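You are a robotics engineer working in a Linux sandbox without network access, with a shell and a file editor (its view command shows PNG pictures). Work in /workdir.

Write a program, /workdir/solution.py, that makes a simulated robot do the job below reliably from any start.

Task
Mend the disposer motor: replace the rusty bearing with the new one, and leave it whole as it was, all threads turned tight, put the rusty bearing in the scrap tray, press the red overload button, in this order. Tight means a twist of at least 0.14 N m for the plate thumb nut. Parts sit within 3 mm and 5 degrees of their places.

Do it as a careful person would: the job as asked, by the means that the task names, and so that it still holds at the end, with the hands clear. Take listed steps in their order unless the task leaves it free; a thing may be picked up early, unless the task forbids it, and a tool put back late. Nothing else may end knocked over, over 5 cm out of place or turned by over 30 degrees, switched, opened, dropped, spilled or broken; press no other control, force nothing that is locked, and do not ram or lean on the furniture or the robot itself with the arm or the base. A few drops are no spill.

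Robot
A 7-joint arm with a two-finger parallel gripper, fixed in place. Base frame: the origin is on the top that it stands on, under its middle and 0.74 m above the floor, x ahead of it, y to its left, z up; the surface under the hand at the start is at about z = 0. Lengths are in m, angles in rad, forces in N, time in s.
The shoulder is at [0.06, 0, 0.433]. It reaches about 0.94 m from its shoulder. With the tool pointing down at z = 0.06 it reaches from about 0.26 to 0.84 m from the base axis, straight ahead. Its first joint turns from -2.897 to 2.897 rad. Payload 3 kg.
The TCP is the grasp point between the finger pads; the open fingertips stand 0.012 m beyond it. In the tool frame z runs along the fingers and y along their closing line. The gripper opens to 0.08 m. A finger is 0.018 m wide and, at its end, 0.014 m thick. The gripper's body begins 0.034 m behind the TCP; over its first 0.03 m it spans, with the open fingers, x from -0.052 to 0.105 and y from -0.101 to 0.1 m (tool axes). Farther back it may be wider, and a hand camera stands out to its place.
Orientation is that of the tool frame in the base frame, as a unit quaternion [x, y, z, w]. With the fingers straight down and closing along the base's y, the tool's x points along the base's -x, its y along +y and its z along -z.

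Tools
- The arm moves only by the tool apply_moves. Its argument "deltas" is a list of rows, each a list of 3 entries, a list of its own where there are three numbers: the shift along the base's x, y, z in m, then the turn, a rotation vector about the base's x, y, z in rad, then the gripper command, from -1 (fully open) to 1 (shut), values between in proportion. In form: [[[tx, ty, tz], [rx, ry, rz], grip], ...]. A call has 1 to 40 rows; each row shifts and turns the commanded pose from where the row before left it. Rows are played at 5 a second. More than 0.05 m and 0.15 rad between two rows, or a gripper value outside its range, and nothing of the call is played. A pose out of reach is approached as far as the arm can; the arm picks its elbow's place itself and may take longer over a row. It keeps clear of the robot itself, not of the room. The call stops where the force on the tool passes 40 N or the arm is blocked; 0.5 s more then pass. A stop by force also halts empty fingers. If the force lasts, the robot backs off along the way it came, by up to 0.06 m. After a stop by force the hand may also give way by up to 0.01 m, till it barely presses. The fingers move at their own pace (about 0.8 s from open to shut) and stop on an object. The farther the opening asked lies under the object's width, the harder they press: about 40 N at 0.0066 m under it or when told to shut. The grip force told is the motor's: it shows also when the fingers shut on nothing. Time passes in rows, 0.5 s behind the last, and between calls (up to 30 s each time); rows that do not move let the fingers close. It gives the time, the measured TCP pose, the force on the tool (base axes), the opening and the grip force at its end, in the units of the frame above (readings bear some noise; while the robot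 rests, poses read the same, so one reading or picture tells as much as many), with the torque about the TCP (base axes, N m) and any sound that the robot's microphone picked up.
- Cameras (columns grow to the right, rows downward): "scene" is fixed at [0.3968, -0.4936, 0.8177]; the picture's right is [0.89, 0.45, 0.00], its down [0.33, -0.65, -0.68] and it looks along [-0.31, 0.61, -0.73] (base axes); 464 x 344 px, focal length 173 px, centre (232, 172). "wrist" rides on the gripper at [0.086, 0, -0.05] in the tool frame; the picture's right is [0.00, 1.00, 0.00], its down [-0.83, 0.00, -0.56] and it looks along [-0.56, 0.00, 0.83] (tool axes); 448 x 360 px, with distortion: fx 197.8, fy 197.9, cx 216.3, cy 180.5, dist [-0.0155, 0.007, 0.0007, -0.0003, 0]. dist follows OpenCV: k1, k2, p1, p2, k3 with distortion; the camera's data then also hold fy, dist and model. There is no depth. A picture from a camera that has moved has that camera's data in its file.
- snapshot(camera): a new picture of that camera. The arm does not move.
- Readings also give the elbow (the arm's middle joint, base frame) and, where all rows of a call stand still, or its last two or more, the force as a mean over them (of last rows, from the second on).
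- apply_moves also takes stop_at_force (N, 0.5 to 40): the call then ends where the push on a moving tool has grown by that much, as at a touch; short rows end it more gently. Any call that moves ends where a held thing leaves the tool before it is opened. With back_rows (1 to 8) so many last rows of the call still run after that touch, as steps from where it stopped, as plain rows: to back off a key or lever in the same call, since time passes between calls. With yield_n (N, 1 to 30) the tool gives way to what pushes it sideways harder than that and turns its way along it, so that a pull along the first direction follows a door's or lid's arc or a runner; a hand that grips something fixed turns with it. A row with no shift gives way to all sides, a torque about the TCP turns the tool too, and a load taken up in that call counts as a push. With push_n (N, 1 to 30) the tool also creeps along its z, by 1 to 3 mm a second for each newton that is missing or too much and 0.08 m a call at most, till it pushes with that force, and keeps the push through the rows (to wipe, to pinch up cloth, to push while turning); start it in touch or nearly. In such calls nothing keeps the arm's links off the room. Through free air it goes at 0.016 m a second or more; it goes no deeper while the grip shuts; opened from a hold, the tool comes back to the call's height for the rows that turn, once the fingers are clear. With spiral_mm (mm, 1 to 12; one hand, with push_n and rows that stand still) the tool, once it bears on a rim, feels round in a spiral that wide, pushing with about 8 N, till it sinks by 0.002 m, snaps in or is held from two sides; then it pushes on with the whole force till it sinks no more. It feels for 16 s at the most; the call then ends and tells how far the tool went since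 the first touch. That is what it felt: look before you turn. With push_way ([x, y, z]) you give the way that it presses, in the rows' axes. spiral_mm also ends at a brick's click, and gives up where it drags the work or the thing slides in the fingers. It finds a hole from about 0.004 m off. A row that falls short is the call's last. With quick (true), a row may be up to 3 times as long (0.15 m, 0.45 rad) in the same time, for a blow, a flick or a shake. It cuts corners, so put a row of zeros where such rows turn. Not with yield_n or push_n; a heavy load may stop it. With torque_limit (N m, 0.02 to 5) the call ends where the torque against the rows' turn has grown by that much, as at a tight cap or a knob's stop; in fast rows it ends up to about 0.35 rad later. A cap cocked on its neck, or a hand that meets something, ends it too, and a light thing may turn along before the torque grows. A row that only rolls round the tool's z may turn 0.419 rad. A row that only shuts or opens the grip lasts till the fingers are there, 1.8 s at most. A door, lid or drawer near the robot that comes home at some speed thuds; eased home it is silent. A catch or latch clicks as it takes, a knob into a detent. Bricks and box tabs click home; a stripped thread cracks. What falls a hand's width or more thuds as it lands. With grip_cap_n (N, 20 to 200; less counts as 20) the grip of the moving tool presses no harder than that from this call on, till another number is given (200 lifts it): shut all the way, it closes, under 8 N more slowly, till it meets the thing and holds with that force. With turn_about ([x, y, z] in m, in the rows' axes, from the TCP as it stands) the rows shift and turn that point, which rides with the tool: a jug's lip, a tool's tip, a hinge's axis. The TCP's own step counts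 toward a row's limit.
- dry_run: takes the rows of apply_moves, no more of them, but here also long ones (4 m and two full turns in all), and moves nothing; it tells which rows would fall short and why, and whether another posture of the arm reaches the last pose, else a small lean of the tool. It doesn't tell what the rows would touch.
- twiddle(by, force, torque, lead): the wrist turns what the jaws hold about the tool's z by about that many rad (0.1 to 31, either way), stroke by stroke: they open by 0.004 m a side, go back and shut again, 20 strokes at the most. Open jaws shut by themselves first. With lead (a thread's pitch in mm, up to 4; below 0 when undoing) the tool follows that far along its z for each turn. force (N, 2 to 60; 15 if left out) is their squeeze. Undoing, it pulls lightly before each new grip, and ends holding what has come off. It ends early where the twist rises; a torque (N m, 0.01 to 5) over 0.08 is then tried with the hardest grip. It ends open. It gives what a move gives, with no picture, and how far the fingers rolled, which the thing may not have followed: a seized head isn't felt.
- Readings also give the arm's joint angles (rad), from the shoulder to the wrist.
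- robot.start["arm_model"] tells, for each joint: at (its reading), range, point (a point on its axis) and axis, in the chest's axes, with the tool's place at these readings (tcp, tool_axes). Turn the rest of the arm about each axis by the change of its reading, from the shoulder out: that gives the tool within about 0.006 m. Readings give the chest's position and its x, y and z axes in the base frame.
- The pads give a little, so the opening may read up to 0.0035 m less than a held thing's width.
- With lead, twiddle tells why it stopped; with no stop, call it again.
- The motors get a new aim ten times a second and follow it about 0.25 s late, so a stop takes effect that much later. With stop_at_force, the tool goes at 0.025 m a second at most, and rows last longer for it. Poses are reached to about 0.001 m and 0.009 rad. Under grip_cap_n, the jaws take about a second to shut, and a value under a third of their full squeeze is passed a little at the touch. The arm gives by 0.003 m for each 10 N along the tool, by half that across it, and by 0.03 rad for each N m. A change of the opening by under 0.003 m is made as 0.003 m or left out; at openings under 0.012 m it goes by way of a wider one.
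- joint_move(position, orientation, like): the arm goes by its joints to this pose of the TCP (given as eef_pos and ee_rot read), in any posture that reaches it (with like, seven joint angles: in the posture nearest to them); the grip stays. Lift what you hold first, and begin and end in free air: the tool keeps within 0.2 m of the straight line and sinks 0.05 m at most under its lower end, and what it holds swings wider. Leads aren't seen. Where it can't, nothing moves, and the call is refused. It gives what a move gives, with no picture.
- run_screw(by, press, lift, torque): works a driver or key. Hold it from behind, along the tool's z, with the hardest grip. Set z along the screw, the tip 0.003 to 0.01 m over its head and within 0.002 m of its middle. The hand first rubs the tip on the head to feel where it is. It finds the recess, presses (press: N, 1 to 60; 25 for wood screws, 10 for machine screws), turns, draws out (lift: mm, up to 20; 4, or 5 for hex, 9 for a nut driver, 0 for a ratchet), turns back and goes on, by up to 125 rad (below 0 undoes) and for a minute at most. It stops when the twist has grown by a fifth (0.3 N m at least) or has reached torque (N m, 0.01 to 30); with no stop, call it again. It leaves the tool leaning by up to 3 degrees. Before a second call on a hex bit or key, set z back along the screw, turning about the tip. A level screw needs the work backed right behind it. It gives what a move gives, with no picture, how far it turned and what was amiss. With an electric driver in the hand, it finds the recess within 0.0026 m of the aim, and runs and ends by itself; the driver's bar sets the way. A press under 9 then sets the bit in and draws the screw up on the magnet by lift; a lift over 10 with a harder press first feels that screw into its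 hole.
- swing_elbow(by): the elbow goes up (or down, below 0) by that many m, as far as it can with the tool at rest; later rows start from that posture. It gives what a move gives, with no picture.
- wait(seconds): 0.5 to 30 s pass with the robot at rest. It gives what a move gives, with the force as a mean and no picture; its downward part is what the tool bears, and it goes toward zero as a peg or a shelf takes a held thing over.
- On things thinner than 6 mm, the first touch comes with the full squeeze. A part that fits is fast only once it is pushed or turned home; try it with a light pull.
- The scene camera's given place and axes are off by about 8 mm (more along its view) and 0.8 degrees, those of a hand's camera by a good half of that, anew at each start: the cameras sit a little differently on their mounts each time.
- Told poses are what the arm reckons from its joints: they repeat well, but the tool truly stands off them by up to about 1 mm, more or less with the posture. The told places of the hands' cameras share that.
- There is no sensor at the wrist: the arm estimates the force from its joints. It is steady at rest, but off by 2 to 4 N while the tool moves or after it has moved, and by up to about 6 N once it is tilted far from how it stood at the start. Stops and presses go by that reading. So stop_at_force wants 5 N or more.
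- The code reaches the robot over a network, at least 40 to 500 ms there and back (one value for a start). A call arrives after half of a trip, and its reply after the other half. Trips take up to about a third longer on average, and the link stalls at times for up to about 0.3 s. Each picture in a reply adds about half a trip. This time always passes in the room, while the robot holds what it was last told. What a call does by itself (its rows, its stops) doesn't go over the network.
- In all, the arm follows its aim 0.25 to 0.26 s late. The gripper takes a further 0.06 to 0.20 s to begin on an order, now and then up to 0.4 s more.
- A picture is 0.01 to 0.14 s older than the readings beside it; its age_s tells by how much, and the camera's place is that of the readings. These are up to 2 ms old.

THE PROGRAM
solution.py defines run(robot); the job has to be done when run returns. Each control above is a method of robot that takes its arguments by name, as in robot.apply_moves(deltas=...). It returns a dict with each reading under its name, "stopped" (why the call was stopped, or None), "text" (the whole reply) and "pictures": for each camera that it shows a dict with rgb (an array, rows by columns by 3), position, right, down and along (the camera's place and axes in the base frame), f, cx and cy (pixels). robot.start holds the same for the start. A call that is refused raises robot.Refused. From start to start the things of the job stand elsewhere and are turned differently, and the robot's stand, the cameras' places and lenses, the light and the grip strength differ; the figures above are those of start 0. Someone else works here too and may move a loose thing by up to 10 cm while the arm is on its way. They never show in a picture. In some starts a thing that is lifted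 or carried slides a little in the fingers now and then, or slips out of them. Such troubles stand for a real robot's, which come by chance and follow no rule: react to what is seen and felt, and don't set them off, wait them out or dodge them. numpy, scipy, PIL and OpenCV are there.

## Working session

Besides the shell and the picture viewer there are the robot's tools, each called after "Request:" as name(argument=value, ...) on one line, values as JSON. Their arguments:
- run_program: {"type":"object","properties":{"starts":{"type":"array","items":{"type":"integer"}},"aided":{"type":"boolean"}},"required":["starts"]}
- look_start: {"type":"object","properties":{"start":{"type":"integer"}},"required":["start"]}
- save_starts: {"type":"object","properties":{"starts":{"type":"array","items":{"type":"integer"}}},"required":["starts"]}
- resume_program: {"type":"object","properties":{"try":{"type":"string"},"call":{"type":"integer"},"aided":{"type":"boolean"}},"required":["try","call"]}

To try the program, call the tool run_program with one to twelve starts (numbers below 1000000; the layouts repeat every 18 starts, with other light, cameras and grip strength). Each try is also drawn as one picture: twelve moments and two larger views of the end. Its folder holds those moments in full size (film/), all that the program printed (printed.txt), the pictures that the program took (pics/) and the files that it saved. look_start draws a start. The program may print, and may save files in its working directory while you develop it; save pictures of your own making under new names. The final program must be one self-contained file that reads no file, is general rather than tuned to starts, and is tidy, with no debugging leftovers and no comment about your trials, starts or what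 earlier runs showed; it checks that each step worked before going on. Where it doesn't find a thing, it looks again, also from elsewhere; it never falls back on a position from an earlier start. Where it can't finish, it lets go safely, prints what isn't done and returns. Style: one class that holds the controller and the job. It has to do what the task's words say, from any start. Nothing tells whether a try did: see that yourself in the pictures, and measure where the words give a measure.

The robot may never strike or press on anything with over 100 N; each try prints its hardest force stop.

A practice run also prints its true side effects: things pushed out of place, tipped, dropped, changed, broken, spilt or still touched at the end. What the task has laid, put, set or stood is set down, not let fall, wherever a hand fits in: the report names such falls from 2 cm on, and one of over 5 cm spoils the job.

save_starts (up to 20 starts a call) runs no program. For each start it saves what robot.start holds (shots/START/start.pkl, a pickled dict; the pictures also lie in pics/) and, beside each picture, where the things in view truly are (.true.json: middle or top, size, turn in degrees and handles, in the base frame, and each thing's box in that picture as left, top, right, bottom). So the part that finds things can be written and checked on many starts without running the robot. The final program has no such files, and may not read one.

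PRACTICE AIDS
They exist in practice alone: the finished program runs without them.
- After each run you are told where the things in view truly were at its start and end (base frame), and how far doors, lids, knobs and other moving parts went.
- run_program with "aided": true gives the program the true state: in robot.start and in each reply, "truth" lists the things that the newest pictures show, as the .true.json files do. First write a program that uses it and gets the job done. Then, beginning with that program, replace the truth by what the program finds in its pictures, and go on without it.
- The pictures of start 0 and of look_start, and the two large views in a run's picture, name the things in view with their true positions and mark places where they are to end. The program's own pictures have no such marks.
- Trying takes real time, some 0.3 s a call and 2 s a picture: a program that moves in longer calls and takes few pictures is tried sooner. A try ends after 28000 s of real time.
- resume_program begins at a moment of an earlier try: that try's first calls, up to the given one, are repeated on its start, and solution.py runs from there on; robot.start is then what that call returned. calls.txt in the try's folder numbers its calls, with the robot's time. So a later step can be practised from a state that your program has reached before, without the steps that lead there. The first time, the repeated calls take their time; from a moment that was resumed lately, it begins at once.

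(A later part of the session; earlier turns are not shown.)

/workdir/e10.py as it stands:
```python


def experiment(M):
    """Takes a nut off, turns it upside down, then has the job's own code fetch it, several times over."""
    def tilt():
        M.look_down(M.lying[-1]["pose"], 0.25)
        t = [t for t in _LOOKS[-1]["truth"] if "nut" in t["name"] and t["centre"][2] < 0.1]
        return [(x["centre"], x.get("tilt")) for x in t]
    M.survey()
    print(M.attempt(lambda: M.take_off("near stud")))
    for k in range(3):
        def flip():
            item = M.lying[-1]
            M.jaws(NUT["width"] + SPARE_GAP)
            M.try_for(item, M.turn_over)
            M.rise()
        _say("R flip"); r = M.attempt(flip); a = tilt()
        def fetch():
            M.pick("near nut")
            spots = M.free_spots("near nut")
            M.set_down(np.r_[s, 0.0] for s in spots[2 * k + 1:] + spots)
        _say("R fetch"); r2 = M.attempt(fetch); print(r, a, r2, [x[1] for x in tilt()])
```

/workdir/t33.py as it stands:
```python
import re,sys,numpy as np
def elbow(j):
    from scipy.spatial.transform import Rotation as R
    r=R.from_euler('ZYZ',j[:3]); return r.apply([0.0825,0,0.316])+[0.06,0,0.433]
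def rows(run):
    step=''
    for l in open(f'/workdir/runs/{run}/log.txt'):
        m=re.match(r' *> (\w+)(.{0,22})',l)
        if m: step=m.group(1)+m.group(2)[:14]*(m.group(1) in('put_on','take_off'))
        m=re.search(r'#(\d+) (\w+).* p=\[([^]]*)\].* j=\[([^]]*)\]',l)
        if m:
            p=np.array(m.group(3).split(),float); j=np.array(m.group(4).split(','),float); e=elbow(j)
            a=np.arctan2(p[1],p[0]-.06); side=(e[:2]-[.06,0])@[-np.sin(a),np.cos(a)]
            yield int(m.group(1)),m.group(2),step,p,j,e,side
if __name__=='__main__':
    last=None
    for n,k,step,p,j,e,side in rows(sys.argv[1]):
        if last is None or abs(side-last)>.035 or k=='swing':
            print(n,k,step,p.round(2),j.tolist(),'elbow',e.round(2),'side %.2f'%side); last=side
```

```bash
cd /workdir && cat src/40_hold.py && cat src/50_job.py
```

```text
    # ------------------------------------------------------------------ taking up and setting down

    def note_lying(self, name, pose, lost=False):
        """Remembers a part that lies loose, and with it the places and yaws at which the hand has missed it."""
        self.lying.append({"name": name, "pose": pose, "lost": lost, "misses": []})
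        return self.lying[-1]

    @staticmethod
    def missed_yaws(item):
        return [yaw for spot, yaw in item["misses"] if np.linalg.norm((spot - item["pose"][:3])[:2]) < 0.012]

    def try_for(self, item, taking, *arguments):
        """Tries to take a lying part; after a miss the part counts as lost."""
        try:
            taking(item, *arguments)
        except RuntimeError:
            item["misses"].append((item["pose"][:3] + (0, 0, PARTS[item["name"]]["height"] / 2), self.aim[3]))
            item["lost"] = True
            raise

    def note_hold(self, name, pose):
        """Remembers how the part at this pose sits in the hand."""
        tool = self.tool.as_matrix()
        self.held, self.hold = name, (tool.T @ (pose[:3] - self.tcp), tool.T @ self.turn(pose))
        self.askew = None

    def held_pose(self):
        tool = self.tool.as_matrix()
        axes = tool @ self.hold[1]
        tilt = np.cross((0, 0, 1), axes[:, 2])
        tilt *= np.arccos(np.clip(axes[2, 2], -1, 1)) / (np.linalg.norm(tilt) + 1e-9)
        level = Rotation.from_rotvec(-tilt).as_matrix() @ axes
        return np.r_[self.tcp + tool @ self.hold[0], np.arctan2(level[1, 0], level[0, 0]), tilt[:2]]

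    def check_hold(self, view):
        """Measures how the part sits in the fingers now; tells whether it could be made out."""
        shape, pose = PARTS[self.held], self.held_pose()
        yaw = 0.03 * shape.get("keyed", False)
        fitted, _, share = self.fit([view], shape, pose, [0.001, 0.001, 0.0002, yaw, 0.005, 0.005], held=True)
        if share < 0.5:
            pose = self.snap(view, shape, pose, (0.008, 0, 0.008), 0.001, held=True)
            slid, _, better = self.fit([view], shape, pose, [0.002, 0.001, 0.002, 3 * yaw, 0.03, 0.2], held=True)
            if better > share + 0.08:
                fitted, share = slid, better
        if share > 0.35:
            self.note_hold(self.held, fitted)
        return share > 0.35

    def carrying(self, place, yaw):
        """The stance that holds the part level at the place."""
        offset, axes = self.hold
        lean = np.arctan2(axes[0, 2], -axes[2, 2])
        lean *= abs(lean) > 0.04
        return np.r_[place - self.attitude(yaw, lean).apply(offset), yaw, lean]

    def grasping(self, name, pose, yaw, lean=0.0):
        """The stance that takes a part by its sides with the fingertips just over its underside."""
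        turn = self.attitude(yaw, lean)
        lowest = turn.apply([-np.sign(lean) * FINGER_HALF_WIDTH, 0, FINGERTIP])
        on_axis = turn.apply([-np.clip(lean / 0.75, -1, 1) * FINGER_HALF_WIDTH, 0, FINGERTIP])
        return np.r_[pose[:2] - on_axis[:2], pose[2] + PARTS[name]["grasp"] - FINGERTIP - lowest[2], yaw, lean]

    def roomiest(self, name, stances, item=None):
        """A few unlike ones of the stances, with room for the hand and for the fingers round the part."""
        ring = np.array([self.heading(angle) for angle in np.linspace(0, 2 * np.pi, 80)])
        board = self.outline(HOUSING)[0]
        things = [self.placed(self.motor, board)[:, :2]] + [tray["rim"] for tray in self.trays.values()]
        things += [other["pose"][:2] + PARTS[other["name"]]["circles"][0][3] * ring
                   for other in self.lying if other is not item]
        things = np.vstack(things)
        fingers = (FINGER_HALF_WIDTH, (PARTS[name]["width"] + SPARE_GAP) / 2 + FINGER_THICKNESS)
        rated = []
        for stance in stances:
            offsets = (things - stance[:2]) @ np.column_stack([self.heading(stance[3] + k) for k in (0, np.pi / 2)])
            finger_room = np.linalg.norm(np.maximum(np.abs(offsets) - fingers, 0), axis=1).min()
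            room = self.clearance(stance)
            if room > MARGIN and finger_room > 0:
                turning = abs(stance[3] - self.polar(stance)[1] - np.mean(WRIST_TURN))
                rated.append((min(room, 0.03) + 2 * min(finger_room, 0.008) - 0.002 * turning, stance))
        chosen = []
        for _, stance in sorted(rated, key=lambda pair: -pair[0]):
            if all(abs(stance[3] - other[3]) > 0.35 for other in chosen):
                chosen.append(stance)
        return chosen[:4]

    def grasps(self, item):
        """Stances to take a lying part, the upright ones first."""
        name, pose = item["name"], item["pose"]
        yaws = self.wrist_yaws(pose)
        if name == "plate":
            turns = [t for t in np.arange(4) * np.pi / 2 if self.wrist_yaws(self.motor, [self.motor[3] + t])]
            yaws = self.wrist_yaws(pose, pose[3] + np.array(turns))
        for lean in LEANS:
            stances = [self.grasping(name, pose, yaw, lean) for yaw in yaws]
            stances = [stance for stance in stances if not self.stand_hides(stance, pose[:3])]
            for cramped in (False, True):
                yield from self.roomiest(name, [s for s in stances if self.cramped([s, s]) == cramped], item)

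    def stand_hides(self, stance, point):
        """Whether the robot's stand is in the camera's line to the point, from a little over the stance."""
        eye = stance[:3] + self.attitude(*stance[3:]).apply(CAMERA) + (0, 0, 0.025)
        line = np.linspace(point, eye, 30)
        return ((line > STAND[0] - 0.005) & (line < STAND[1] + (0.005, 0.005, 0))).all(1).any()

    def pick(self, name):
        self.try_for(next(item for item in self.lying if item["name"] == name), self.take_up)
        self.straighten()

    def take_up(self, item):
        """Takes up a part that lies flat."""
        name = item["name"]
        for _ in range(4):
            self.jaws(PARTS[name]["width"] + SPARE_GAP)
            stance = self.go_down(self.grasps(item), 0.1 if name == "plate" else 0.065)
            view = self.look()
            seen = self.sightings(view, PARTS[name], item["pose"], 0.025, item["pose"][2])
            if not seen:
                break
            moved = seen[0][1] - item["pose"]
            item["pose"] = seen[0][1]
            item["pose"][2] = TRAY_FLOOR * (item["pose"][2] > TRAY_FLOOR / 2)
            turned = ((moved[3] + np.pi) % (2 * np.pi) - np.pi) * (name == "plate")
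            if np.linalg.norm(moved[:2]) < 0.008 and abs(turned) < 0.15:
                self.close_on(item, view, stance[3] + turned, stance[4])
            self.rise()
            if self.held:
                return
        raise RuntimeError(f"the {name} is not seen where it lay")

    def close_on(self, item, view, yaw, lean):
        """Goes down round a part that the view shows and checks it again; grips it, or turns it right side up."""
        name, shape = item["name"], PARTS[item["name"]]
        keyed = shape.get("keyed", False)
        pose = self.fit([view], shape, item["pose"], [0.003, 0.003, 0.001, 0.03 * keyed, 0, 0])[0]
        stance = self.grasping(name, pose, yaw, lean)
        self.go(stance + (0, 0, 0.025, 0, 0))
        views = [view, self.look()]
        slack = [0.002, 0.002, 0.002, 0.03 * keyed, 0, 0]
        pose, _, share = self.fit(views, shape, pose, slack)
        if shape is NUT:
            upturned, _, better = self.fit(views, UPTURNED_NUT, pose, slack)
            if better > max(share + 0.1, 0.5):
                item["pose"] = upturned
                self.turn_over(item)
                return
        if share < 0.5:
            raise RuntimeError(f"the {name} does not lie flat")
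        item["pose"] = pose
        stance = self.grasping(name, pose, yaw, lean)
        self.go(stance + (0, 0, 0.02, 0, 0))
        if self.touch(stance[2], 8) and self.tcp[2] > stance[2] + 0.003:
            raise RuntimeError(f"the fingers did not get down round the {name}")
        self.settle()
        self.jaws(0)
        if not self.gripping(name):
            raise RuntimeError(f"the {name} was not gripped")
        self.lying = [other for other in self.lying if other is not item]
        self.note_hold(name, pose)
        self.check_hold(self.look())

    def set_down(self, places):
        """Sets the held part down at the first of the places that the arm can get to."""
        name = self.held
        stance = self.go_down((stance for place in places for stance in self.roomiest(
            name, [self.carrying(place, yaw) for yaw in self.wrist_yaws(place)])), 0.04)
        place = stance[:3] + self.attitude(*stance[3:]).apply(self.hold[0])
        self.check_hold(self.look())
        stance = self.carrying(place, stance[3])
        self.go(stance + (0, 0, 0.02, 0, 0))
        if not self.touch(stance[2] - 0.008) or self.held_pose()[2] > place[2] + 0.006:
            self.bench["room"] = np.minimum(self.bench["room"],
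                                            np.linalg.norm(self.bench["points"] - place[:2], axis=1))
            raise RuntimeError(f"the place for the {name} was not free")
        pose = self.held_pose()
        self.jaws(PARTS[name]["width"] + SPARE_GAP)
        self.note_lying(name, np.r_[pose[:2], place[2], pose[3], 0, 0])
        self.rise()

    def lay_aside(self):
        self.set_down(np.r_[spot, 0.0] for spot in self.free_spots(self.held))

    # ------------------------------------------------------------------ the job

    def seat_yaw(self, seat):
        """The hand's yaw at a seat: square to the plate's boss, or with the fingers clear of the posts."""
        if seat == "plate":
            turns = np.array([self.aim[3] - self.held_pose()[3]] if self.held else [0, np.pi])
        elif "stud" in seat:
            turns = np.array([np.pi * (seat == "near stud"), np.pi / 2, -np.pi / 2])
        else:
            turns = np.arctan2(BUTTON[1], BUTTON[0]) + np.array([0, np.pi])
        return self.easy_yaw(self.seat(seat), self.motor[3] + turns)

    def go_over(self, seat):
        """Goes over a seat and measures the motor's place from there; returns the view."""
        for _ in range(3):
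            self.travel([*self.seat(seat)[:2], TRANSIT, self.seat_yaw(seat), 0])
            view = self.look()
            if self.held == "plate" or self.check_motor(view):
                return view
        raise RuntimeError("the motor's place could not be measured")

    def seated(self, seat, name):
        """Whether the part is seen on its seat, level and at the right height."""
        view = self.go_over(seat)
        pose = np.r_[self.seat(seat), self.motor[3], 0, 0]
        fitted, _, share = self.fit([view], PARTS[name], pose, [0.0005, 0.0005, 0.002, 0.03 * (seat == "plate"), 0, 0])
        return share > (0.25 if name == "collar" else 0.42) and np.linalg.norm(fitted[:3] - pose[:3]) < 0.002

    def doubt(self, seat):
        """After a failed grip at a seat: takes the part for lost unless it is seen there."""
        name = self.fitted[seat]
        self.jaws(PARTS[name]["width"] + SPARE_GAP)
        self.rise()
        if not self.seated(seat, name):
            del self.fitted[seat]
            self.note_lying(name, np.r_[self.seat(seat), 0, 0, 0], lost=True)
        raise RuntimeError(f"the {name} was not gripped on its seat")

    def stroke(self, seat, direction, height):
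        """Winds the open hand back, grips the nut at this height and turns it; returns the turn."""
        start, end = STROKE[::direction]
        self.jaws(NUT["width"] + 0.008)
        self.roll(start)
        self.go(self.at_height(height))
        self.jaws(0)
        if not self.gripping(self.fitted[seat]):
            self.doubt(seat)
        if direction > 0:
            self.go(self.at_height(height - THREAD_PITCH))
        return self.roll(end)

    def unscrew(self, seat):
        """Turns the nut between the fingers until a light pull lifts it; ends holding it."""
        bottom, risen = self.aim[2], 0.0
        while risen < 2 * THREAD_RUN:
            risen += self.stroke(seat, -1, bottom + min(risen, THREAD_RUN)) / (2 * np.pi) * THREAD_PITCH
            if risen > THREAD_RUN + THREAD_PITCH and not self.touch(self.aim[2] + 0.008, 8, 0.001):
                return
        raise RuntimeError("a thumb nut did not come off")

    def tighten(self, seat):
        """Runs the nut between the fingers down, until it is twice found to bear the tightening twist."""
        bottom = self.seat(seat)[2] + NUT["grasp"]
        left, proofs = THREAD_RUN, 0
        while left > -THREAD_RUN:
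            left -= self.stroke(seat, 1, bottom + max(left, THREAD_PITCH)) / (2 * np.pi) * THREAD_PITCH
            if left < 0:
                self.jaws(NUT["width"] + 0.008)
                self.roll(np.mean(STROKE) - 0.7)
                self.state = self.robot.twiddle(by=1.4, force=25, torque=TIGHT_TORQUE)
                proofs += "torque asked" in (self.state["stopped"] or "")
                place, self.gap = self.aim[:3], self.state["finger_gap"]
                self.follow_arm()
                self.go(np.r_[place, self.aim[3], 0])
                if proofs == 2:
                    return
        raise RuntimeError("a thumb nut did not get tight")

    def take_off(self, seat):
        """Takes the part off a seat and lays it aside."""
        if seat in self.fitted:
            name = self.fitted[seat]
            self.jaws(PARTS[name]["width"] + SPARE_GAP)
            self.go_over(seat)
            pose = np.r_[self.seat(seat), self.motor[3], 0, 0]
            stance = self.grasping(name, pose, self.seat_yaw(seat))
            self.go(np.r_[stance[:2], POST_TOP + FINGERTIP + 0.01, stance[3:]])
            self.settle()
            if self.touch(stance[2], 8) and self.tcp[2] > stance[2] + 0.003:
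                self.doubt(seat)
            self.settle()
            if "stud" in seat:
                self.unscrew(seat)
                pose[:3] = self.tcp - (0, 0, PARTS[name]["grasp"])
            self.jaws(0)
            if not self.gripping(name):
                self.doubt(seat)
            self.note_hold(name, pose)
            del self.fitted[seat]
            if not self.glide(self.at_height(POST_TOP + FINGERTIP + 0.012), step=0.005, stop_at_force=20):
                self.fitted[seat] = name
                self.jaws(PARTS[name]["width"] + SPARE_GAP)
                raise RuntimeError(f"the {name} sticks")
            self.go(self.at_height(TRANSIT))
        if self.held:
            self.lay_aside()

    def thread_on(self, seat):
        """Lowers the held part over its post; where it catches, tries a little aside and then feels round."""
        run, force = (THREAD_RUN, 6) if "stud" in seat else (0.0, 10)
        bottom, over = self.seat(seat)[2], self.aim
        for k, spiral in enumerate((0, 0, 0, 0, 0, 2, 4, 4), 1):
            self.touch(self.aim[2] - self.held_pose()[2] + bottom - 0.005, force)
            if self.held_pose()[2] > POST_TOP - 0.003 and not spiral:
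                aside = 0.0005 * np.sqrt(k) * self.heading(2.4 * k)
                self.go(self.at_height(over[2]), over + np.r_[aside, 0, 0, 0])
            elif self.held_pose()[2] > bottom + run + 0.003:
                self.play(self.still(3), push_n=force, spiral_mm=max(spiral, 2))
                self.follow_arm()
            if self.held_pose()[2] < bottom + run + 0.003:
                return
        raise RuntimeError(f"the {self.held} did not go down onto its seat")

    def put_on(self, seat, name):
        """Fetches a part and seats it; a nut is also turned tight."""
        if seat in self.fitted:
            self.take_off(seat)
        if self.held:
            self.lay_aside()
        if seat == "collar" and "bearing" not in self.fitted:
            self.put_on("bearing", "new bearing")
        if name == "plate":
            self.go_over(seat)
        self.pick(name)
        if abs(self.carrying(self.tcp, 0)[4]) > 0.1:
            self.lay_aside()
            self.pick(name)
        self.check_hold(self.go_over(seat))
        self.go(self.carrying(np.r_[self.seat(seat)[:2], POST_TOP + 0.008], self.seat_yaw(seat)))
        view = self.look()
        if name != "plate" and not self.check_motor(view):
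            raise RuntimeError("the motor has moved")
        self.check_hold(view)
        self.go(self.carrying(np.r_[self.seat(seat)[:2], POST_TOP + 0.005], self.seat_yaw(seat)))
        self.settle(0.0002)
        self.thread_on(seat)
        self.fitted[seat] = name
        if "stud" in seat:
            self.tighten(seat)
        self.jaws(PARTS[name]["width"] + SPARE_GAP)
        self.go(self.at_height(TRANSIT))
        if not self.seated(seat, name):
            raise RuntimeError(f"the {name} is not seen on its seat")

    def go_over_tray(self):
        """Goes over the scrap tray, looking round for it if it is gone; returns its middle."""
        outward = self.heading(self.polar(self.motor)[1])
        last = self.trays["red"]["middle"] if "red" in self.trays else self.motor[:2] + 0.24 * outward
        sideways = 0.12 * outward[::-1] * (1, -1)
        for place, height in ((last, TRANSIT), (last, 0.33), (last + sideways, 0.33), (last - sideways, 0.33)):
            radius, angle = self.polar(place)
            self.travel([*SHOULDER + min(radius, 0.7) * self.heading(angle), height, angle, 0])
            if self.find_tray([self.look()], "red", place, 0.3):
                return self.trays["red"]["middle"]
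        raise RuntimeError("the scrap tray was not found")

    def scrap(self):
        """Sets the rusty bearing down in the scrap tray."""
        if not self.held:
            self.pick("rusty bearing")
        middle = self.go_over_tray()
        outward = self.heading(self.polar(middle)[1])
        self.set_down([np.r_[middle + shift * outward, TRAY_FLOOR] for shift in (0, -0.02, 0.02)])
        if np.linalg.norm(self.lying[-1]["pose"][:2] - self.go_over_tray()) > 0.04:
            raise RuntimeError("the rusty bearing is not in the scrap tray")

    def press_button(self):
        """Presses the overload button home with the end of one finger, until it clicks."""
        self.go_over("plate")
        self.jaws(0)
        button = self.placed(self.motor, BUTTON)
        place = button[:2] + FINGER_THICKNESS / 2 * self.heading(self.aim[3] + np.pi / 2)
        self.go(np.r_[place, button[2] + FINGERTIP + 0.004, self.aim[3:]])
        self.settle()
        self.touch(button[2] + FINGERTIP - BUTTON_TRAVEL - 0.002, 15, 0.001)
        clicked = "click" in self.state["text"]
        self.go(self.at_height(TRANSIT))
        if not clicked:
            raise RuntimeError("the button did not click")

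    def steps(self):
        yield "find the motor and the trays", self.survey
        for seat in ("near stud", "far stud", "plate", "collar", "bearing"):
            yield f"take off the {self.fitted[seat]}", lambda seat=seat: self.take_off(seat)
        for seat, name in (("bearing", "new bearing"), ("collar", "collar"), ("plate", "plate"),
                           ("near stud", "near nut"), ("far stud", "far nut")):
            yield f"fit the {name}", lambda seat=seat, name=name: self.put_on(seat, name)
        yield "put the rusty bearing in the scrap tray", self.scrap
        yield "press the overload button", self.press_button

    def attempt(self, step):
        """Does a step, starting it over after a mishap; returns the last trouble if it never works."""
        trouble = None
        for _ in range(8):
            try:
                self.recover()
                step()
                return None
            except (RuntimeError, self.robot.Refused) as error:
                trouble = error
        return trouble

    def withdraw(self):
        """Lays down whatever is still held and takes the hand away."""
        if self.held:
            self.lay_aside()
        self.jaws(0.08)
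        self.go(self.at_height(0.33))

    def mend(self):
        steps = list(self.steps())
        for done, (_, step) in enumerate(steps):
            trouble = self.attempt(step)
            if trouble:
                print(f"Stopped because {trouble}. Not done:", "; ".join(label for label, _ in steps[done:]))
                break
        else:
            print("The motor is mended, the rusty bearing is scrapped and the button is pressed.")
        self.lying = [item for item in self.lying if not item["lost"]]
        self.attempt(self.withdraw)


def run(robot):
    MotorMender(robot).mend()
```

```bash
cd /workdir && cat build.sh tracer.py ev.sh t38.py && ls runs | tail -20
```

```text
#!/bin/bash
# build.sh [dev|final] [extra file]
cd /workdir
if [ "$1" = final ]; then cat src/*.py > solution.py; else cat src/*.py tracer.py $2 > solution.py; fi
python3 -m py_compile solution.py && wc -l solution.py


# ---- development tracer
import pickle as _pk, traceback as _tb
_LOG = open("log.txt", "w"); _LOOKS = []; _DEPTH = [0]; _N = [0]; _TRUTH = [None]
def _fmt(v):
        if "lab" in v: return "view%d" % v.get("n", -1)
        if "circles" in v: return "shape"
        return "{" + ",".join(f"{k}:{_fmt(x)}" for k, x in v.items()) + "}"
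    if isinstance(v, np.ndarray): return "[" + " ".join("%.4f" % x for x in v.ravel()[:9]) + "]"
    if isinstance(v, (list, tuple)): return "(" + ",".join(_fmt(x) for x in v[:6]) + ")"
    if isinstance(v, (float, np.floating)): return "%.4g" % v
    return str(v)[:160]
def _say(*a): print(" " * _DEPTH[0] + " ".join(map(str, a)), file=_LOG, flush=True)
class _Robot:
    def __init__(s, r, m): s._r = r; s._m = m; s.start = r.start; s.Refused = r.Refused
    def __getattr__(s, name):
        def call(**k):
            r = getattr(s._r, name)(**k); _N[0] += 1
            if name == "snapshot":
                M = s._m[0]
                _LOOKS.append(dict(n=_N[0], state={a: b for a, b in M.state.items() if a not in ("pictures", "truth")}, mount=M.mount.copy(), motor=None if M.motor is None else M.motor.copy(), held=M.held, hold=M.hold, fitted=dict(M.fitted), lying=[dict(i, misses=list(i["misses"])) for i in M.lying], truth=r.get("truth")))
                tr = [(t["name"][-14:], t.get("centre"), t.get("yaw")) + ((t["tilt"],) if t.get("tilt") else ()) for t in r.get("truth") or [] if not any(w in t["name"] for w in ("leaflet", "shirt"))]
                _say(f"#{_N[0]} snap", *tr)
            elif name == "dry_run":
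                _say(f"#{_N[0]} dry", r["text"][:110].replace("\n", " "))
            else:
                opt = {a: b for a, b in k.items() if a != "deltas"}
                txt = [l for l in r["text"].split("\n") if l.strip() and not l.startswith(("chest", "elbow", "joint", "clock", "eef_pos", "ee_rot", "force:", "torque:", "finger_gap", "gripper_force", "mean force", "stops so"))]
                _say(f"#{_N[0]} {name[:5]} t={r['clock']:.0f} n={len(k.get('deltas', []))} {opt or ''} p={_fmt(np.array(r['eef_pos']))} f={np.round(r['force'], 1).tolist()} tz={r['torque'][2]:.2f} gap={r['finger_gap']} j={np.round(r['joint angles'], 1).tolist()}".replace(", ", ","), *txt)
            return r
        return call
def _wrap(name, both):
    f = getattr(MotorMender, name)
    def g(self, *a, **k):
        if both: _say(">", name, *[_fmt(x) for x in a if not hasattr(x, "__next__")])
        _DEPTH[0] += both
        try: r = f(self, *a, **k)
        except Exception as e:
            _say("!!", name, repr(e)); raise
        finally: _DEPTH[0] -= both
        if name == "look": r["n"] = _N[0]
        elif name == "fit":
            if _DEPTH[0] < 50: _say("fit", _fmt(a[0]), "d=", np.round((r[0] - a[2]) * 1000, 1).tolist(), "%.2f" % r[2])
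        elif name == "check_hold": _say("< check_hold", r, np.round(self.hold[0] * 1000, 1), np.round(self.hold[1][:2, 2], 3))
        elif r is not None: _say("<", name, _fmt(r))
        return r
    setattr(MotorMender, name, g)
_sight = MotorMender.sightings
def _quiet(self, *a, **k):
    _DEPTH[0] += 50
    try: r = _sight(self, *a, **k)
    finally: _DEPTH[0] -= 50
    _say("sightings", _fmt(a[0]), _fmt(r)); return r
MotorMender.sightings = _quiet
for _n in "survey calibrate take_off put_on close_on set_down search thread_on scrap press_button seated unscrew take_up rescue lay_flat doubt tighten".split():
    if hasattr(MotorMender, _n): _wrap(_n, 1)
for _n in "look fit check_hold go_down locate agreed_sighting".split(): _wrap(_n, 0)
def run(robot):
    box = []
    M = MotorMender(_Robot(robot, box)); box.append(M)
    try: (globals().get("experiment") or MotorMender.mend)(M)
    except Exception as e:
        _say(_tb.format_exc()); print("EXC", repr(e)[:150])
    _say("mount", _fmt(M.mount))
    _pk.dump(_LOOKS, open("looks.pkl", "wb"))
#!/bin/bash
# ev.sh run : the recovery events
grep -E "R drop|< locate|< agreed|> rescue|!! (take_off|put_on|rescue|search|scrap|press|survey|lay_flat)|> lay_flat|> doubt|Traceback|Error:|passed its limit" /workdir/runs/$1/log.txt | grep -v "slipped out" | grep -v "agreed_sighting (0," | sed -E -e 's/^ *//' -e 's/> rescue.*/RESC/' -e 's/.*passed its limit at ([0-9]+).*/FORCE\1/' -e 's/< agreed_sighting \(([0-9.]{1,4}).*/A\1/' -e 's/< locate \(([0-9.]{4})[0-9]*,\[([-0-9.]+) ([-0-9.]+) ([-0-9.]{5})[0-9]*\],\[[-0-9.]+ [-0-9.]+ ([0-9.]{4})[0-9]*\]\)/L\1,z\4,a\5/' -e 's/RuntimeError//' -e 's/> lay_flat/LAY/' -e 's/R drop/\n  drop/' | tr '\n' ' ' | sed 's/   drop/\n drop/g' | cut -c1-${2:-400}; echo
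import glob,os,sys,re,numpy as np
from t33 import rows
for d in sorted(glob.glob(f'runs/{sys.argv[1]}_start*'),key=lambda d:int(d.split('start')[1])):
    run=os.path.basename(d); R=list(rows(run)); t=open(d+'/log.txt').read()
    m=re.search(r'> take_up \{name:new bearing.*?< go_down \[([^]]*)\]',t,re.S)
    print(run,'side %.2f..%.2f'%(min(r[6] for r in R),max(r[6] for r in R)),'jo',[r[4][2].item() for r in R if r[1]=='joint'],'sw',sum(r[1]=='swing' for r in R),'dry-short',t.count('would fall short'),'yaw,lean',m and m.group(1).split()[3:],'!!',re.findall(r"!! (?:take_off|put_on|take_up|scrap|press_button|survey) \w+\('(.{5,45})",t)[:3],'LEANT' if 'leant' in t else '')
034_start69
034_start70
035_start58
035_start66
035_start67
035_start68
035_start69
035_start70
035_start71
035_start72
035_start74
035_start77
035_start78
035_start83
036_start54
036_start55
036_start56
036_start58
036_start63
036_start68
```

```bash
cd /workdir && for n in 028 029 030 031 032 033 034 035 036; do d=$(ls -d runs/${n}_* 2>/dev/null | head -1); echo $n $(ls -d runs/${n}_* | wc -l) $(stat -c '%y' $d/printed.txt | cut -c1-19); done; ls -la --time-style=full-iso src e10.py solution.py | cut -c30-; cat t33.py
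```

```text
028 12 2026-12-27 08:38:47
029 12 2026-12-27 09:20:36
030 12 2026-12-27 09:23:56
031 12 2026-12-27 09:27:56
032 12 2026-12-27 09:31:10
033 12 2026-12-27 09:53:43
034 12 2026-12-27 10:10:57
035 12 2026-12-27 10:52:54
036 6 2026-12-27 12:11:49
4 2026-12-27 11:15:52.596943483 +0000 e10.py
3 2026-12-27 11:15:52.605196438 +0000 solution.py



96 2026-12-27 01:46:40.697444347 +0000 .
96 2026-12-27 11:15:52.592549109 +0000 ..
17 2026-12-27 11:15:52.586894139 +0000 00_head.py
05 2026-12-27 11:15:52.587689633 +0000 10_motion.py
64 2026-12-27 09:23:07.745047008 +0000 20_vision.py
89 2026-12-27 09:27:45.568629076 +0000 30_find.py
12 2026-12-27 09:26:27.086001836 +0000 35_lost.py
37 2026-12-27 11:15:52.587883674 +0000 40_hold.py
70 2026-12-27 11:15:52.588115854 +0000 45_rescue.py
37 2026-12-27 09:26:27.085677809 +0000 50_job.py
import re,sys,numpy as np
def elbow(j):
    from scipy.spatial.transform import Rotation as R
    r=R.from_euler('ZYZ',j[:3]); return r.apply([0.0825,0,0.316])+[0.06,0,0.433]
def rows(run):
    step=''
    for l in open(f'/workdir/runs/{run}/log.txt'):
        m=re.match(r' *> (\w+)(.{0,22})',l)
        if m: step=m.group(1)+m.group(2)[:14]*(m.group(1) in('put_on','take_off'))
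        m=re.search(r'#(\d+) (\w+).* p=\[([^]]*)\].* j=\[([^]]*)\]',l)
        if m:
            p=np.array(m.group(3).split(),float); j=np.array(m.group(4).split(','),float); e=elbow(j)
            a=np.arctan2(p[1],p[0]-.06); side=(e[:2]-[.06,0])@[-np.sin(a),np.cos(a)]
            yield int(m.group(1)),m.group(2),step,p,j,e,side
if __name__=='__main__':
    last=None
    for n,k,step,p,j,e,side in rows(sys.argv[1]):
        if last is None or abs(side-last)>.035 or k=='swing':
            print(n,k,step,p.round(2),j.tolist(),'elbow',e.round(2),'side %.2f'%side); last=side
```

```bash
cd /workdir && cat src/30_find.py | sed -n 150,330p
```

```text
        shape = self.motor_shape()
        marks, rough_mount = self.outline(shape)[0][::10], self.mount
        for _ in range(3):
            angle = self.polar(self.motor)[1]
            views, pixels = [], []
            for turn, side, z in ((-1.4, 0.045, 0.25), (-0.3, -0.045, 0.23), (0.8, 0.0, 0.215),
                                  (1.9, 0.045, 0.23), (3.0, -0.045, 0.25)):
                place = self.motor[:2] + side * self.heading(angle + np.pi / 2)
                self.travel([*place, z, angle + turn, 0])
                view = self.look()
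                seen = self.sightings(view, shape, self.motor, 0.13, count=2)
                if seen:
                    pose = self.fit([view], shape, seen[0][1], [0.005, 0.005, 0.005, 0.03, 0.02, 0.02])[0]
                    views.append(view)
                    pixels.append(self.project(view, self.placed(pose, marks)))
                    self.motor = pose * (1, 1, 0, 1, 0, 0)
            if len(views) < 4:
                continue

            def misses(values):
                points = self.placed(np.r_[values[:2], 0, values[2], 0, 0], marks)
                return np.concatenate([(self.project(view, points, values[3:]) - seen).ravel()
                                       for view, seen in zip(views, pixels)] + [values[3:] / 0.005])

            guess = least_squares(misses, np.r_[self.motor[[0, 1, 3]], np.zeros(6)], loss="cauchy", x_scale=0.01).x
            self.mount = guess[3:]
            pose, self.mount, share = self.fit(
                views, shape, np.r_[guess[:2], 0, guess[2], 0, 0], [0.005, 0.005, 0, 0.03, 0.002, 0.002],
                mount_slack=np.repeat([0.005, 0.01], 3))
            if share > 0.55:
                self.motor, self.calibrated = pose * (1, 1, 0, 1, 0, 0), True
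                return
            self.mount = rough_mount
        raise RuntimeError("the hand camera could not be calibrated on the motor")

    def check_motor(self, view, keep=False):
        """Measures the motor's place again; tells whether it still stands where it stood."""
        shape = self.motor_shape()
        pose, _, share = self.fit([view], shape, self.motor, [0.002, 0.002, 0.0005, 0.01, 0, 0], (4, 2.5, 1.5, 1.5))
        if share > 0.45:
            if not keep or np.linalg.norm((pose - self.motor)[:2]) > 0.0025:
                self.motor = pose * (1, 1, 0, 1, 0, 0)
            return True
        for height in (None, 0.33, 0.4):
            if height:
                view = self.look_down(self.motor, height)
            seen = self.sightings(view, shape, self.motor, 0.2)
            if seen and seen[0][0] > 0.4:
                self.motor = seen[0][1] * (1, 1, 0, 1, 0, 0)
                return False
        raise RuntimeError("the motor is not where it stood and was not found again")

    def find_tray(self, views, colour, centre, radius):
        """Notes where the tray of this colour stands, from the view that shows it best; tells whether any does."""
        cell, boxes = 0.002, []
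        for view in views:
            pixels, points = self.plan_view(view, centre, radius + 0.09, TRAY_RIMS[colour] - 0.004, cell)
            mask = (self.sample(self.tint(view, colour), pixels) > 0.5) & self.in_sight(view, pixels)
            mask = cv2.morphologyEx(mask.astype(np.uint8), cv2.MORPH_OPEN, np.ones((3, 3)))
            for contour in cv2.findContours(mask, cv2.RETR_EXTERNAL, cv2.CHAIN_APPROX_SIMPLE)[0]:
                box = cv2.minAreaRect(contour)
                misfit = np.abs(np.sort(box[1]) * cell - TRAY_SIZE).max()
                if misfit < 0.025 and cv2.contourArea(contour) * cell ** 2 > 0.007:
                    boxes.append((misfit, points[0, 0, :2] + cv2.boxPoints(box) * cell))
        if boxes:
            corners = min(boxes, key=lambda pair: pair[0])[1]
            self.trays[colour] = {"middle": corners.mean(0), "sides": corners[[1, 3]] - corners[0],
                                  "rim": np.linspace(corners, np.roll(corners, 1, 0), 20).reshape(-1, 2)}
        return bool(boxes)

    def map_bench(self, views):
        """Maps how far each place on the bench is from its edge and from the things on it."""
        cell = 0.004
        plain, covered, slopes = 0, 0, []
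        for view in views:
            pixels, points = self.plan_view(view, self.motor, 0.56, 0.0, cell)
            origin = self.camera(view)[0]
            seen = self.in_sight(view, pixels) & (np.linalg.norm(points - origin, axis=-1) < 0.75)
            seen &= ~self.behind_motor(view, points)
            lab = self.sample(view["lab"], pixels)
            odd = (np.hypot(lab[..., 1], lab[..., 2]) > 9) | (lab[..., 0] < 0.45 * np.median(lab[seen][:, 0]))
            gy, gx = np.gradient(cv2.GaussianBlur(lab[..., 0], (0, 0), 1.0))
            even = cv2.erode((seen & ~odd).astype(np.uint8), np.ones((9, 9))) > 0
            slopes.append(np.column_stack([points[even][:, :2], gx[even], gy[even]]))
            plain = plain | (seen & ~odd)
            covered = covered | (seen & odd)
        points = points[..., :2]
        covered = cv2.morphologyEx(covered.astype(np.uint8), cv2.MORPH_OPEN, np.ones((2, 2)))
        on_bench = [self.motor[:2]] + [item["pose"][:2] for item in self.lying]
        on_bench += [tray["middle"] for tray in self.trays.values()]
        inside = walled = np.full(covered.shape, np.inf)
        for normal, offset in self.bench_edges(np.vstack(slopes), np.array(on_bench + [np.zeros(2)])):
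            inside = np.minimum(inside, offset - points @ normal)
            if normal @ self.robot.start["pictures"]["scene"]["position"][:2] < offset:
                walled = np.minimum(walled, offset - points @ normal)
        unknown = cv2.morphologyEx(covered, cv2.MORPH_OPEN, np.ones((4, 4))) * (inside > 0)
        for place, size in zip(on_bench, (0.16, 0.11, 0.11)):
            unknown[np.linalg.norm(points - place, axis=-1) < size] = 0
        covered = cv2.morphologyEx(covered, cv2.MORPH_CLOSE, cv2.getStructuringElement(cv2.MORPH_ELLIPSE, (17, 17)))
        room, elbow_room = (cv2.distanceTransform(free.astype(np.uint8), cv2.DIST_L2, 5) * cell
                            for free in ((plain > 0) & (covered == 0), unknown == 0))
        kept = np.s_[::2, ::2]
        self.bench = {"points": points[kept].reshape(-1, 2), "room": room[kept].ravel(),
                      "elbow room": elbow_room[kept].ravel(), "inside": inside[kept].ravel(),
                      "head room": np.minimum(elbow_room, walled)[kept].ravel()}

    @staticmethod
    def bench_edges(slopes, on_bench):
        """Long, sharp, straight lines that leave the given places well on one side."""
        best = []
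        for angle in np.radians(np.arange(0, 360, 0.5)):
            normal = np.array([np.cos(angle), np.sin(angle)])
            least = (on_bench @ normal).max() + 0.1
            bins = np.round((slopes[:, :2] @ normal - least) / 0.004).astype(int) + 6
            kept = (bins >= 0) & (bins < 130)
            total = np.bincount(bins[kept], np.tanh(slopes[kept, 2:] @ normal / 0.8), 130)
            score = np.abs(total[4:-4] - (total[:-8] + total[8:]) / 2)
            best.append((score.max(), normal, least + (score.argmax() - 2) * 0.004))
        edges = []
        for score, normal, offset in sorted(best, key=lambda line: -line[0]):
            if score > 100 and all(normal @ other < 0.7 for other, _ in edges):
                edges.append((normal, offset))
        return edges

    def head_room(self, point):
        """How far the point is from unknown things, and from the bench's edges that may have a wall behind them."""
        if not self.bench:
            return 0.0
        return self.bench["head room"][np.linalg.norm(self.bench["points"] - point[:2], axis=1).argmin()]

    def free_spots(self, name):
        """Places on the bench for a part, the best first: near the motor, in easy reach, clear of everything."""
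        points = self.bench["points"]
        half = MOTOR_RADIUS if name == "plate" else 0.025
        reach = np.linalg.norm(points - SHOULDER, axis=1)
        away = np.linalg.norm(points - self.motor[:2], axis=1)
        sideways = np.abs((points - self.motor[:2]) @ self.heading(self.polar(self.motor)[1] + np.pi / 2))
        room = np.minimum(self.bench["room"], self.bench["inside"] - 0.005) - half
        cost = (np.abs(away - 0.215) + 0.3 * np.abs(reach - 0.5) + 3 * np.maximum(0.34 - reach, 0)
                - 0.7 * np.minimum(self.bench["inside"] - half, 0.07)
                - np.minimum(self.bench["elbow room"], 0.2) - 2 * np.minimum(sideways, 0.14))
        taken = [(item["pose"][:2], item["name"]) for item in self.lying]
        if name != "plate":
            if self.fitted.get("plate") and "new bearing" not in self.fitted.values():
                taken += [(spot, "plate") for spot in self.free_spots("plate")[:1]]
            cost += sum(0.4 * np.linalg.norm(points - place, axis=1) for place, other in taken if other == "plate")
        for place, other in taken:
            size = MOTOR_RADIUS if other == "plate" else 0.025
            room = np.minimum(room, np.linalg.norm(points - place, axis=1) - size - half)
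        usable = (room > 0.006) & (reach > 0.3) & (reach < 0.72) & (away > 0.19) & (self.bench["elbow room"] > 0.11)
        spots = []
        for spot in points[usable][np.argsort((cost - 3 * np.minimum(room, 0.02))[usable])]:
            if len(spots) < 6 and all(np.linalg.norm(spot - other) > 0.04 for other in spots):
                yaws = self.wrist_yaws(spot, np.arange(0, 6.28, 0.4))
                if any(self.clearance(np.r_[spot, PARTS[name]["grasp"], yaw, 0]) > 0.02 for yaw in yaws):
                    spots.append(spot)
        return spots

    def survey(self):
        """Finds the motor, the scrap tray, the new bearing and room to lay parts down."""
        views = [self.find_motor()]
        outward = self.heading(self.polar(self.motor)[1])
        views.append(self.look_down(self.motor[:2] + 0.14 * outward))
        views.append(self.look_down(self.motor[:2] - 0.24 * outward))
        self.calibrate()
        self.find_tray(views, "red", self.motor, 0.5)
        self.lying = []
        spare = self.note_lying("new bearing", np.r_[self.motor[:2] - 0.24 * outward, 0, 0, 0, 0], lost=True)
        quality, pose = self.agreed_sighting(views, "new bearing", self.motor, 0.42)
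        if quality > 0.5:
            spare["pose"] = pose
        else:
            self.search(spare)
        spare["pose"][2], spare["lost"] = TRAY_FLOOR, False
        self.map_bench(views)
        if not self.free_spots("plate"):
            raise RuntimeError("there is no room on the bench for the plate")
```

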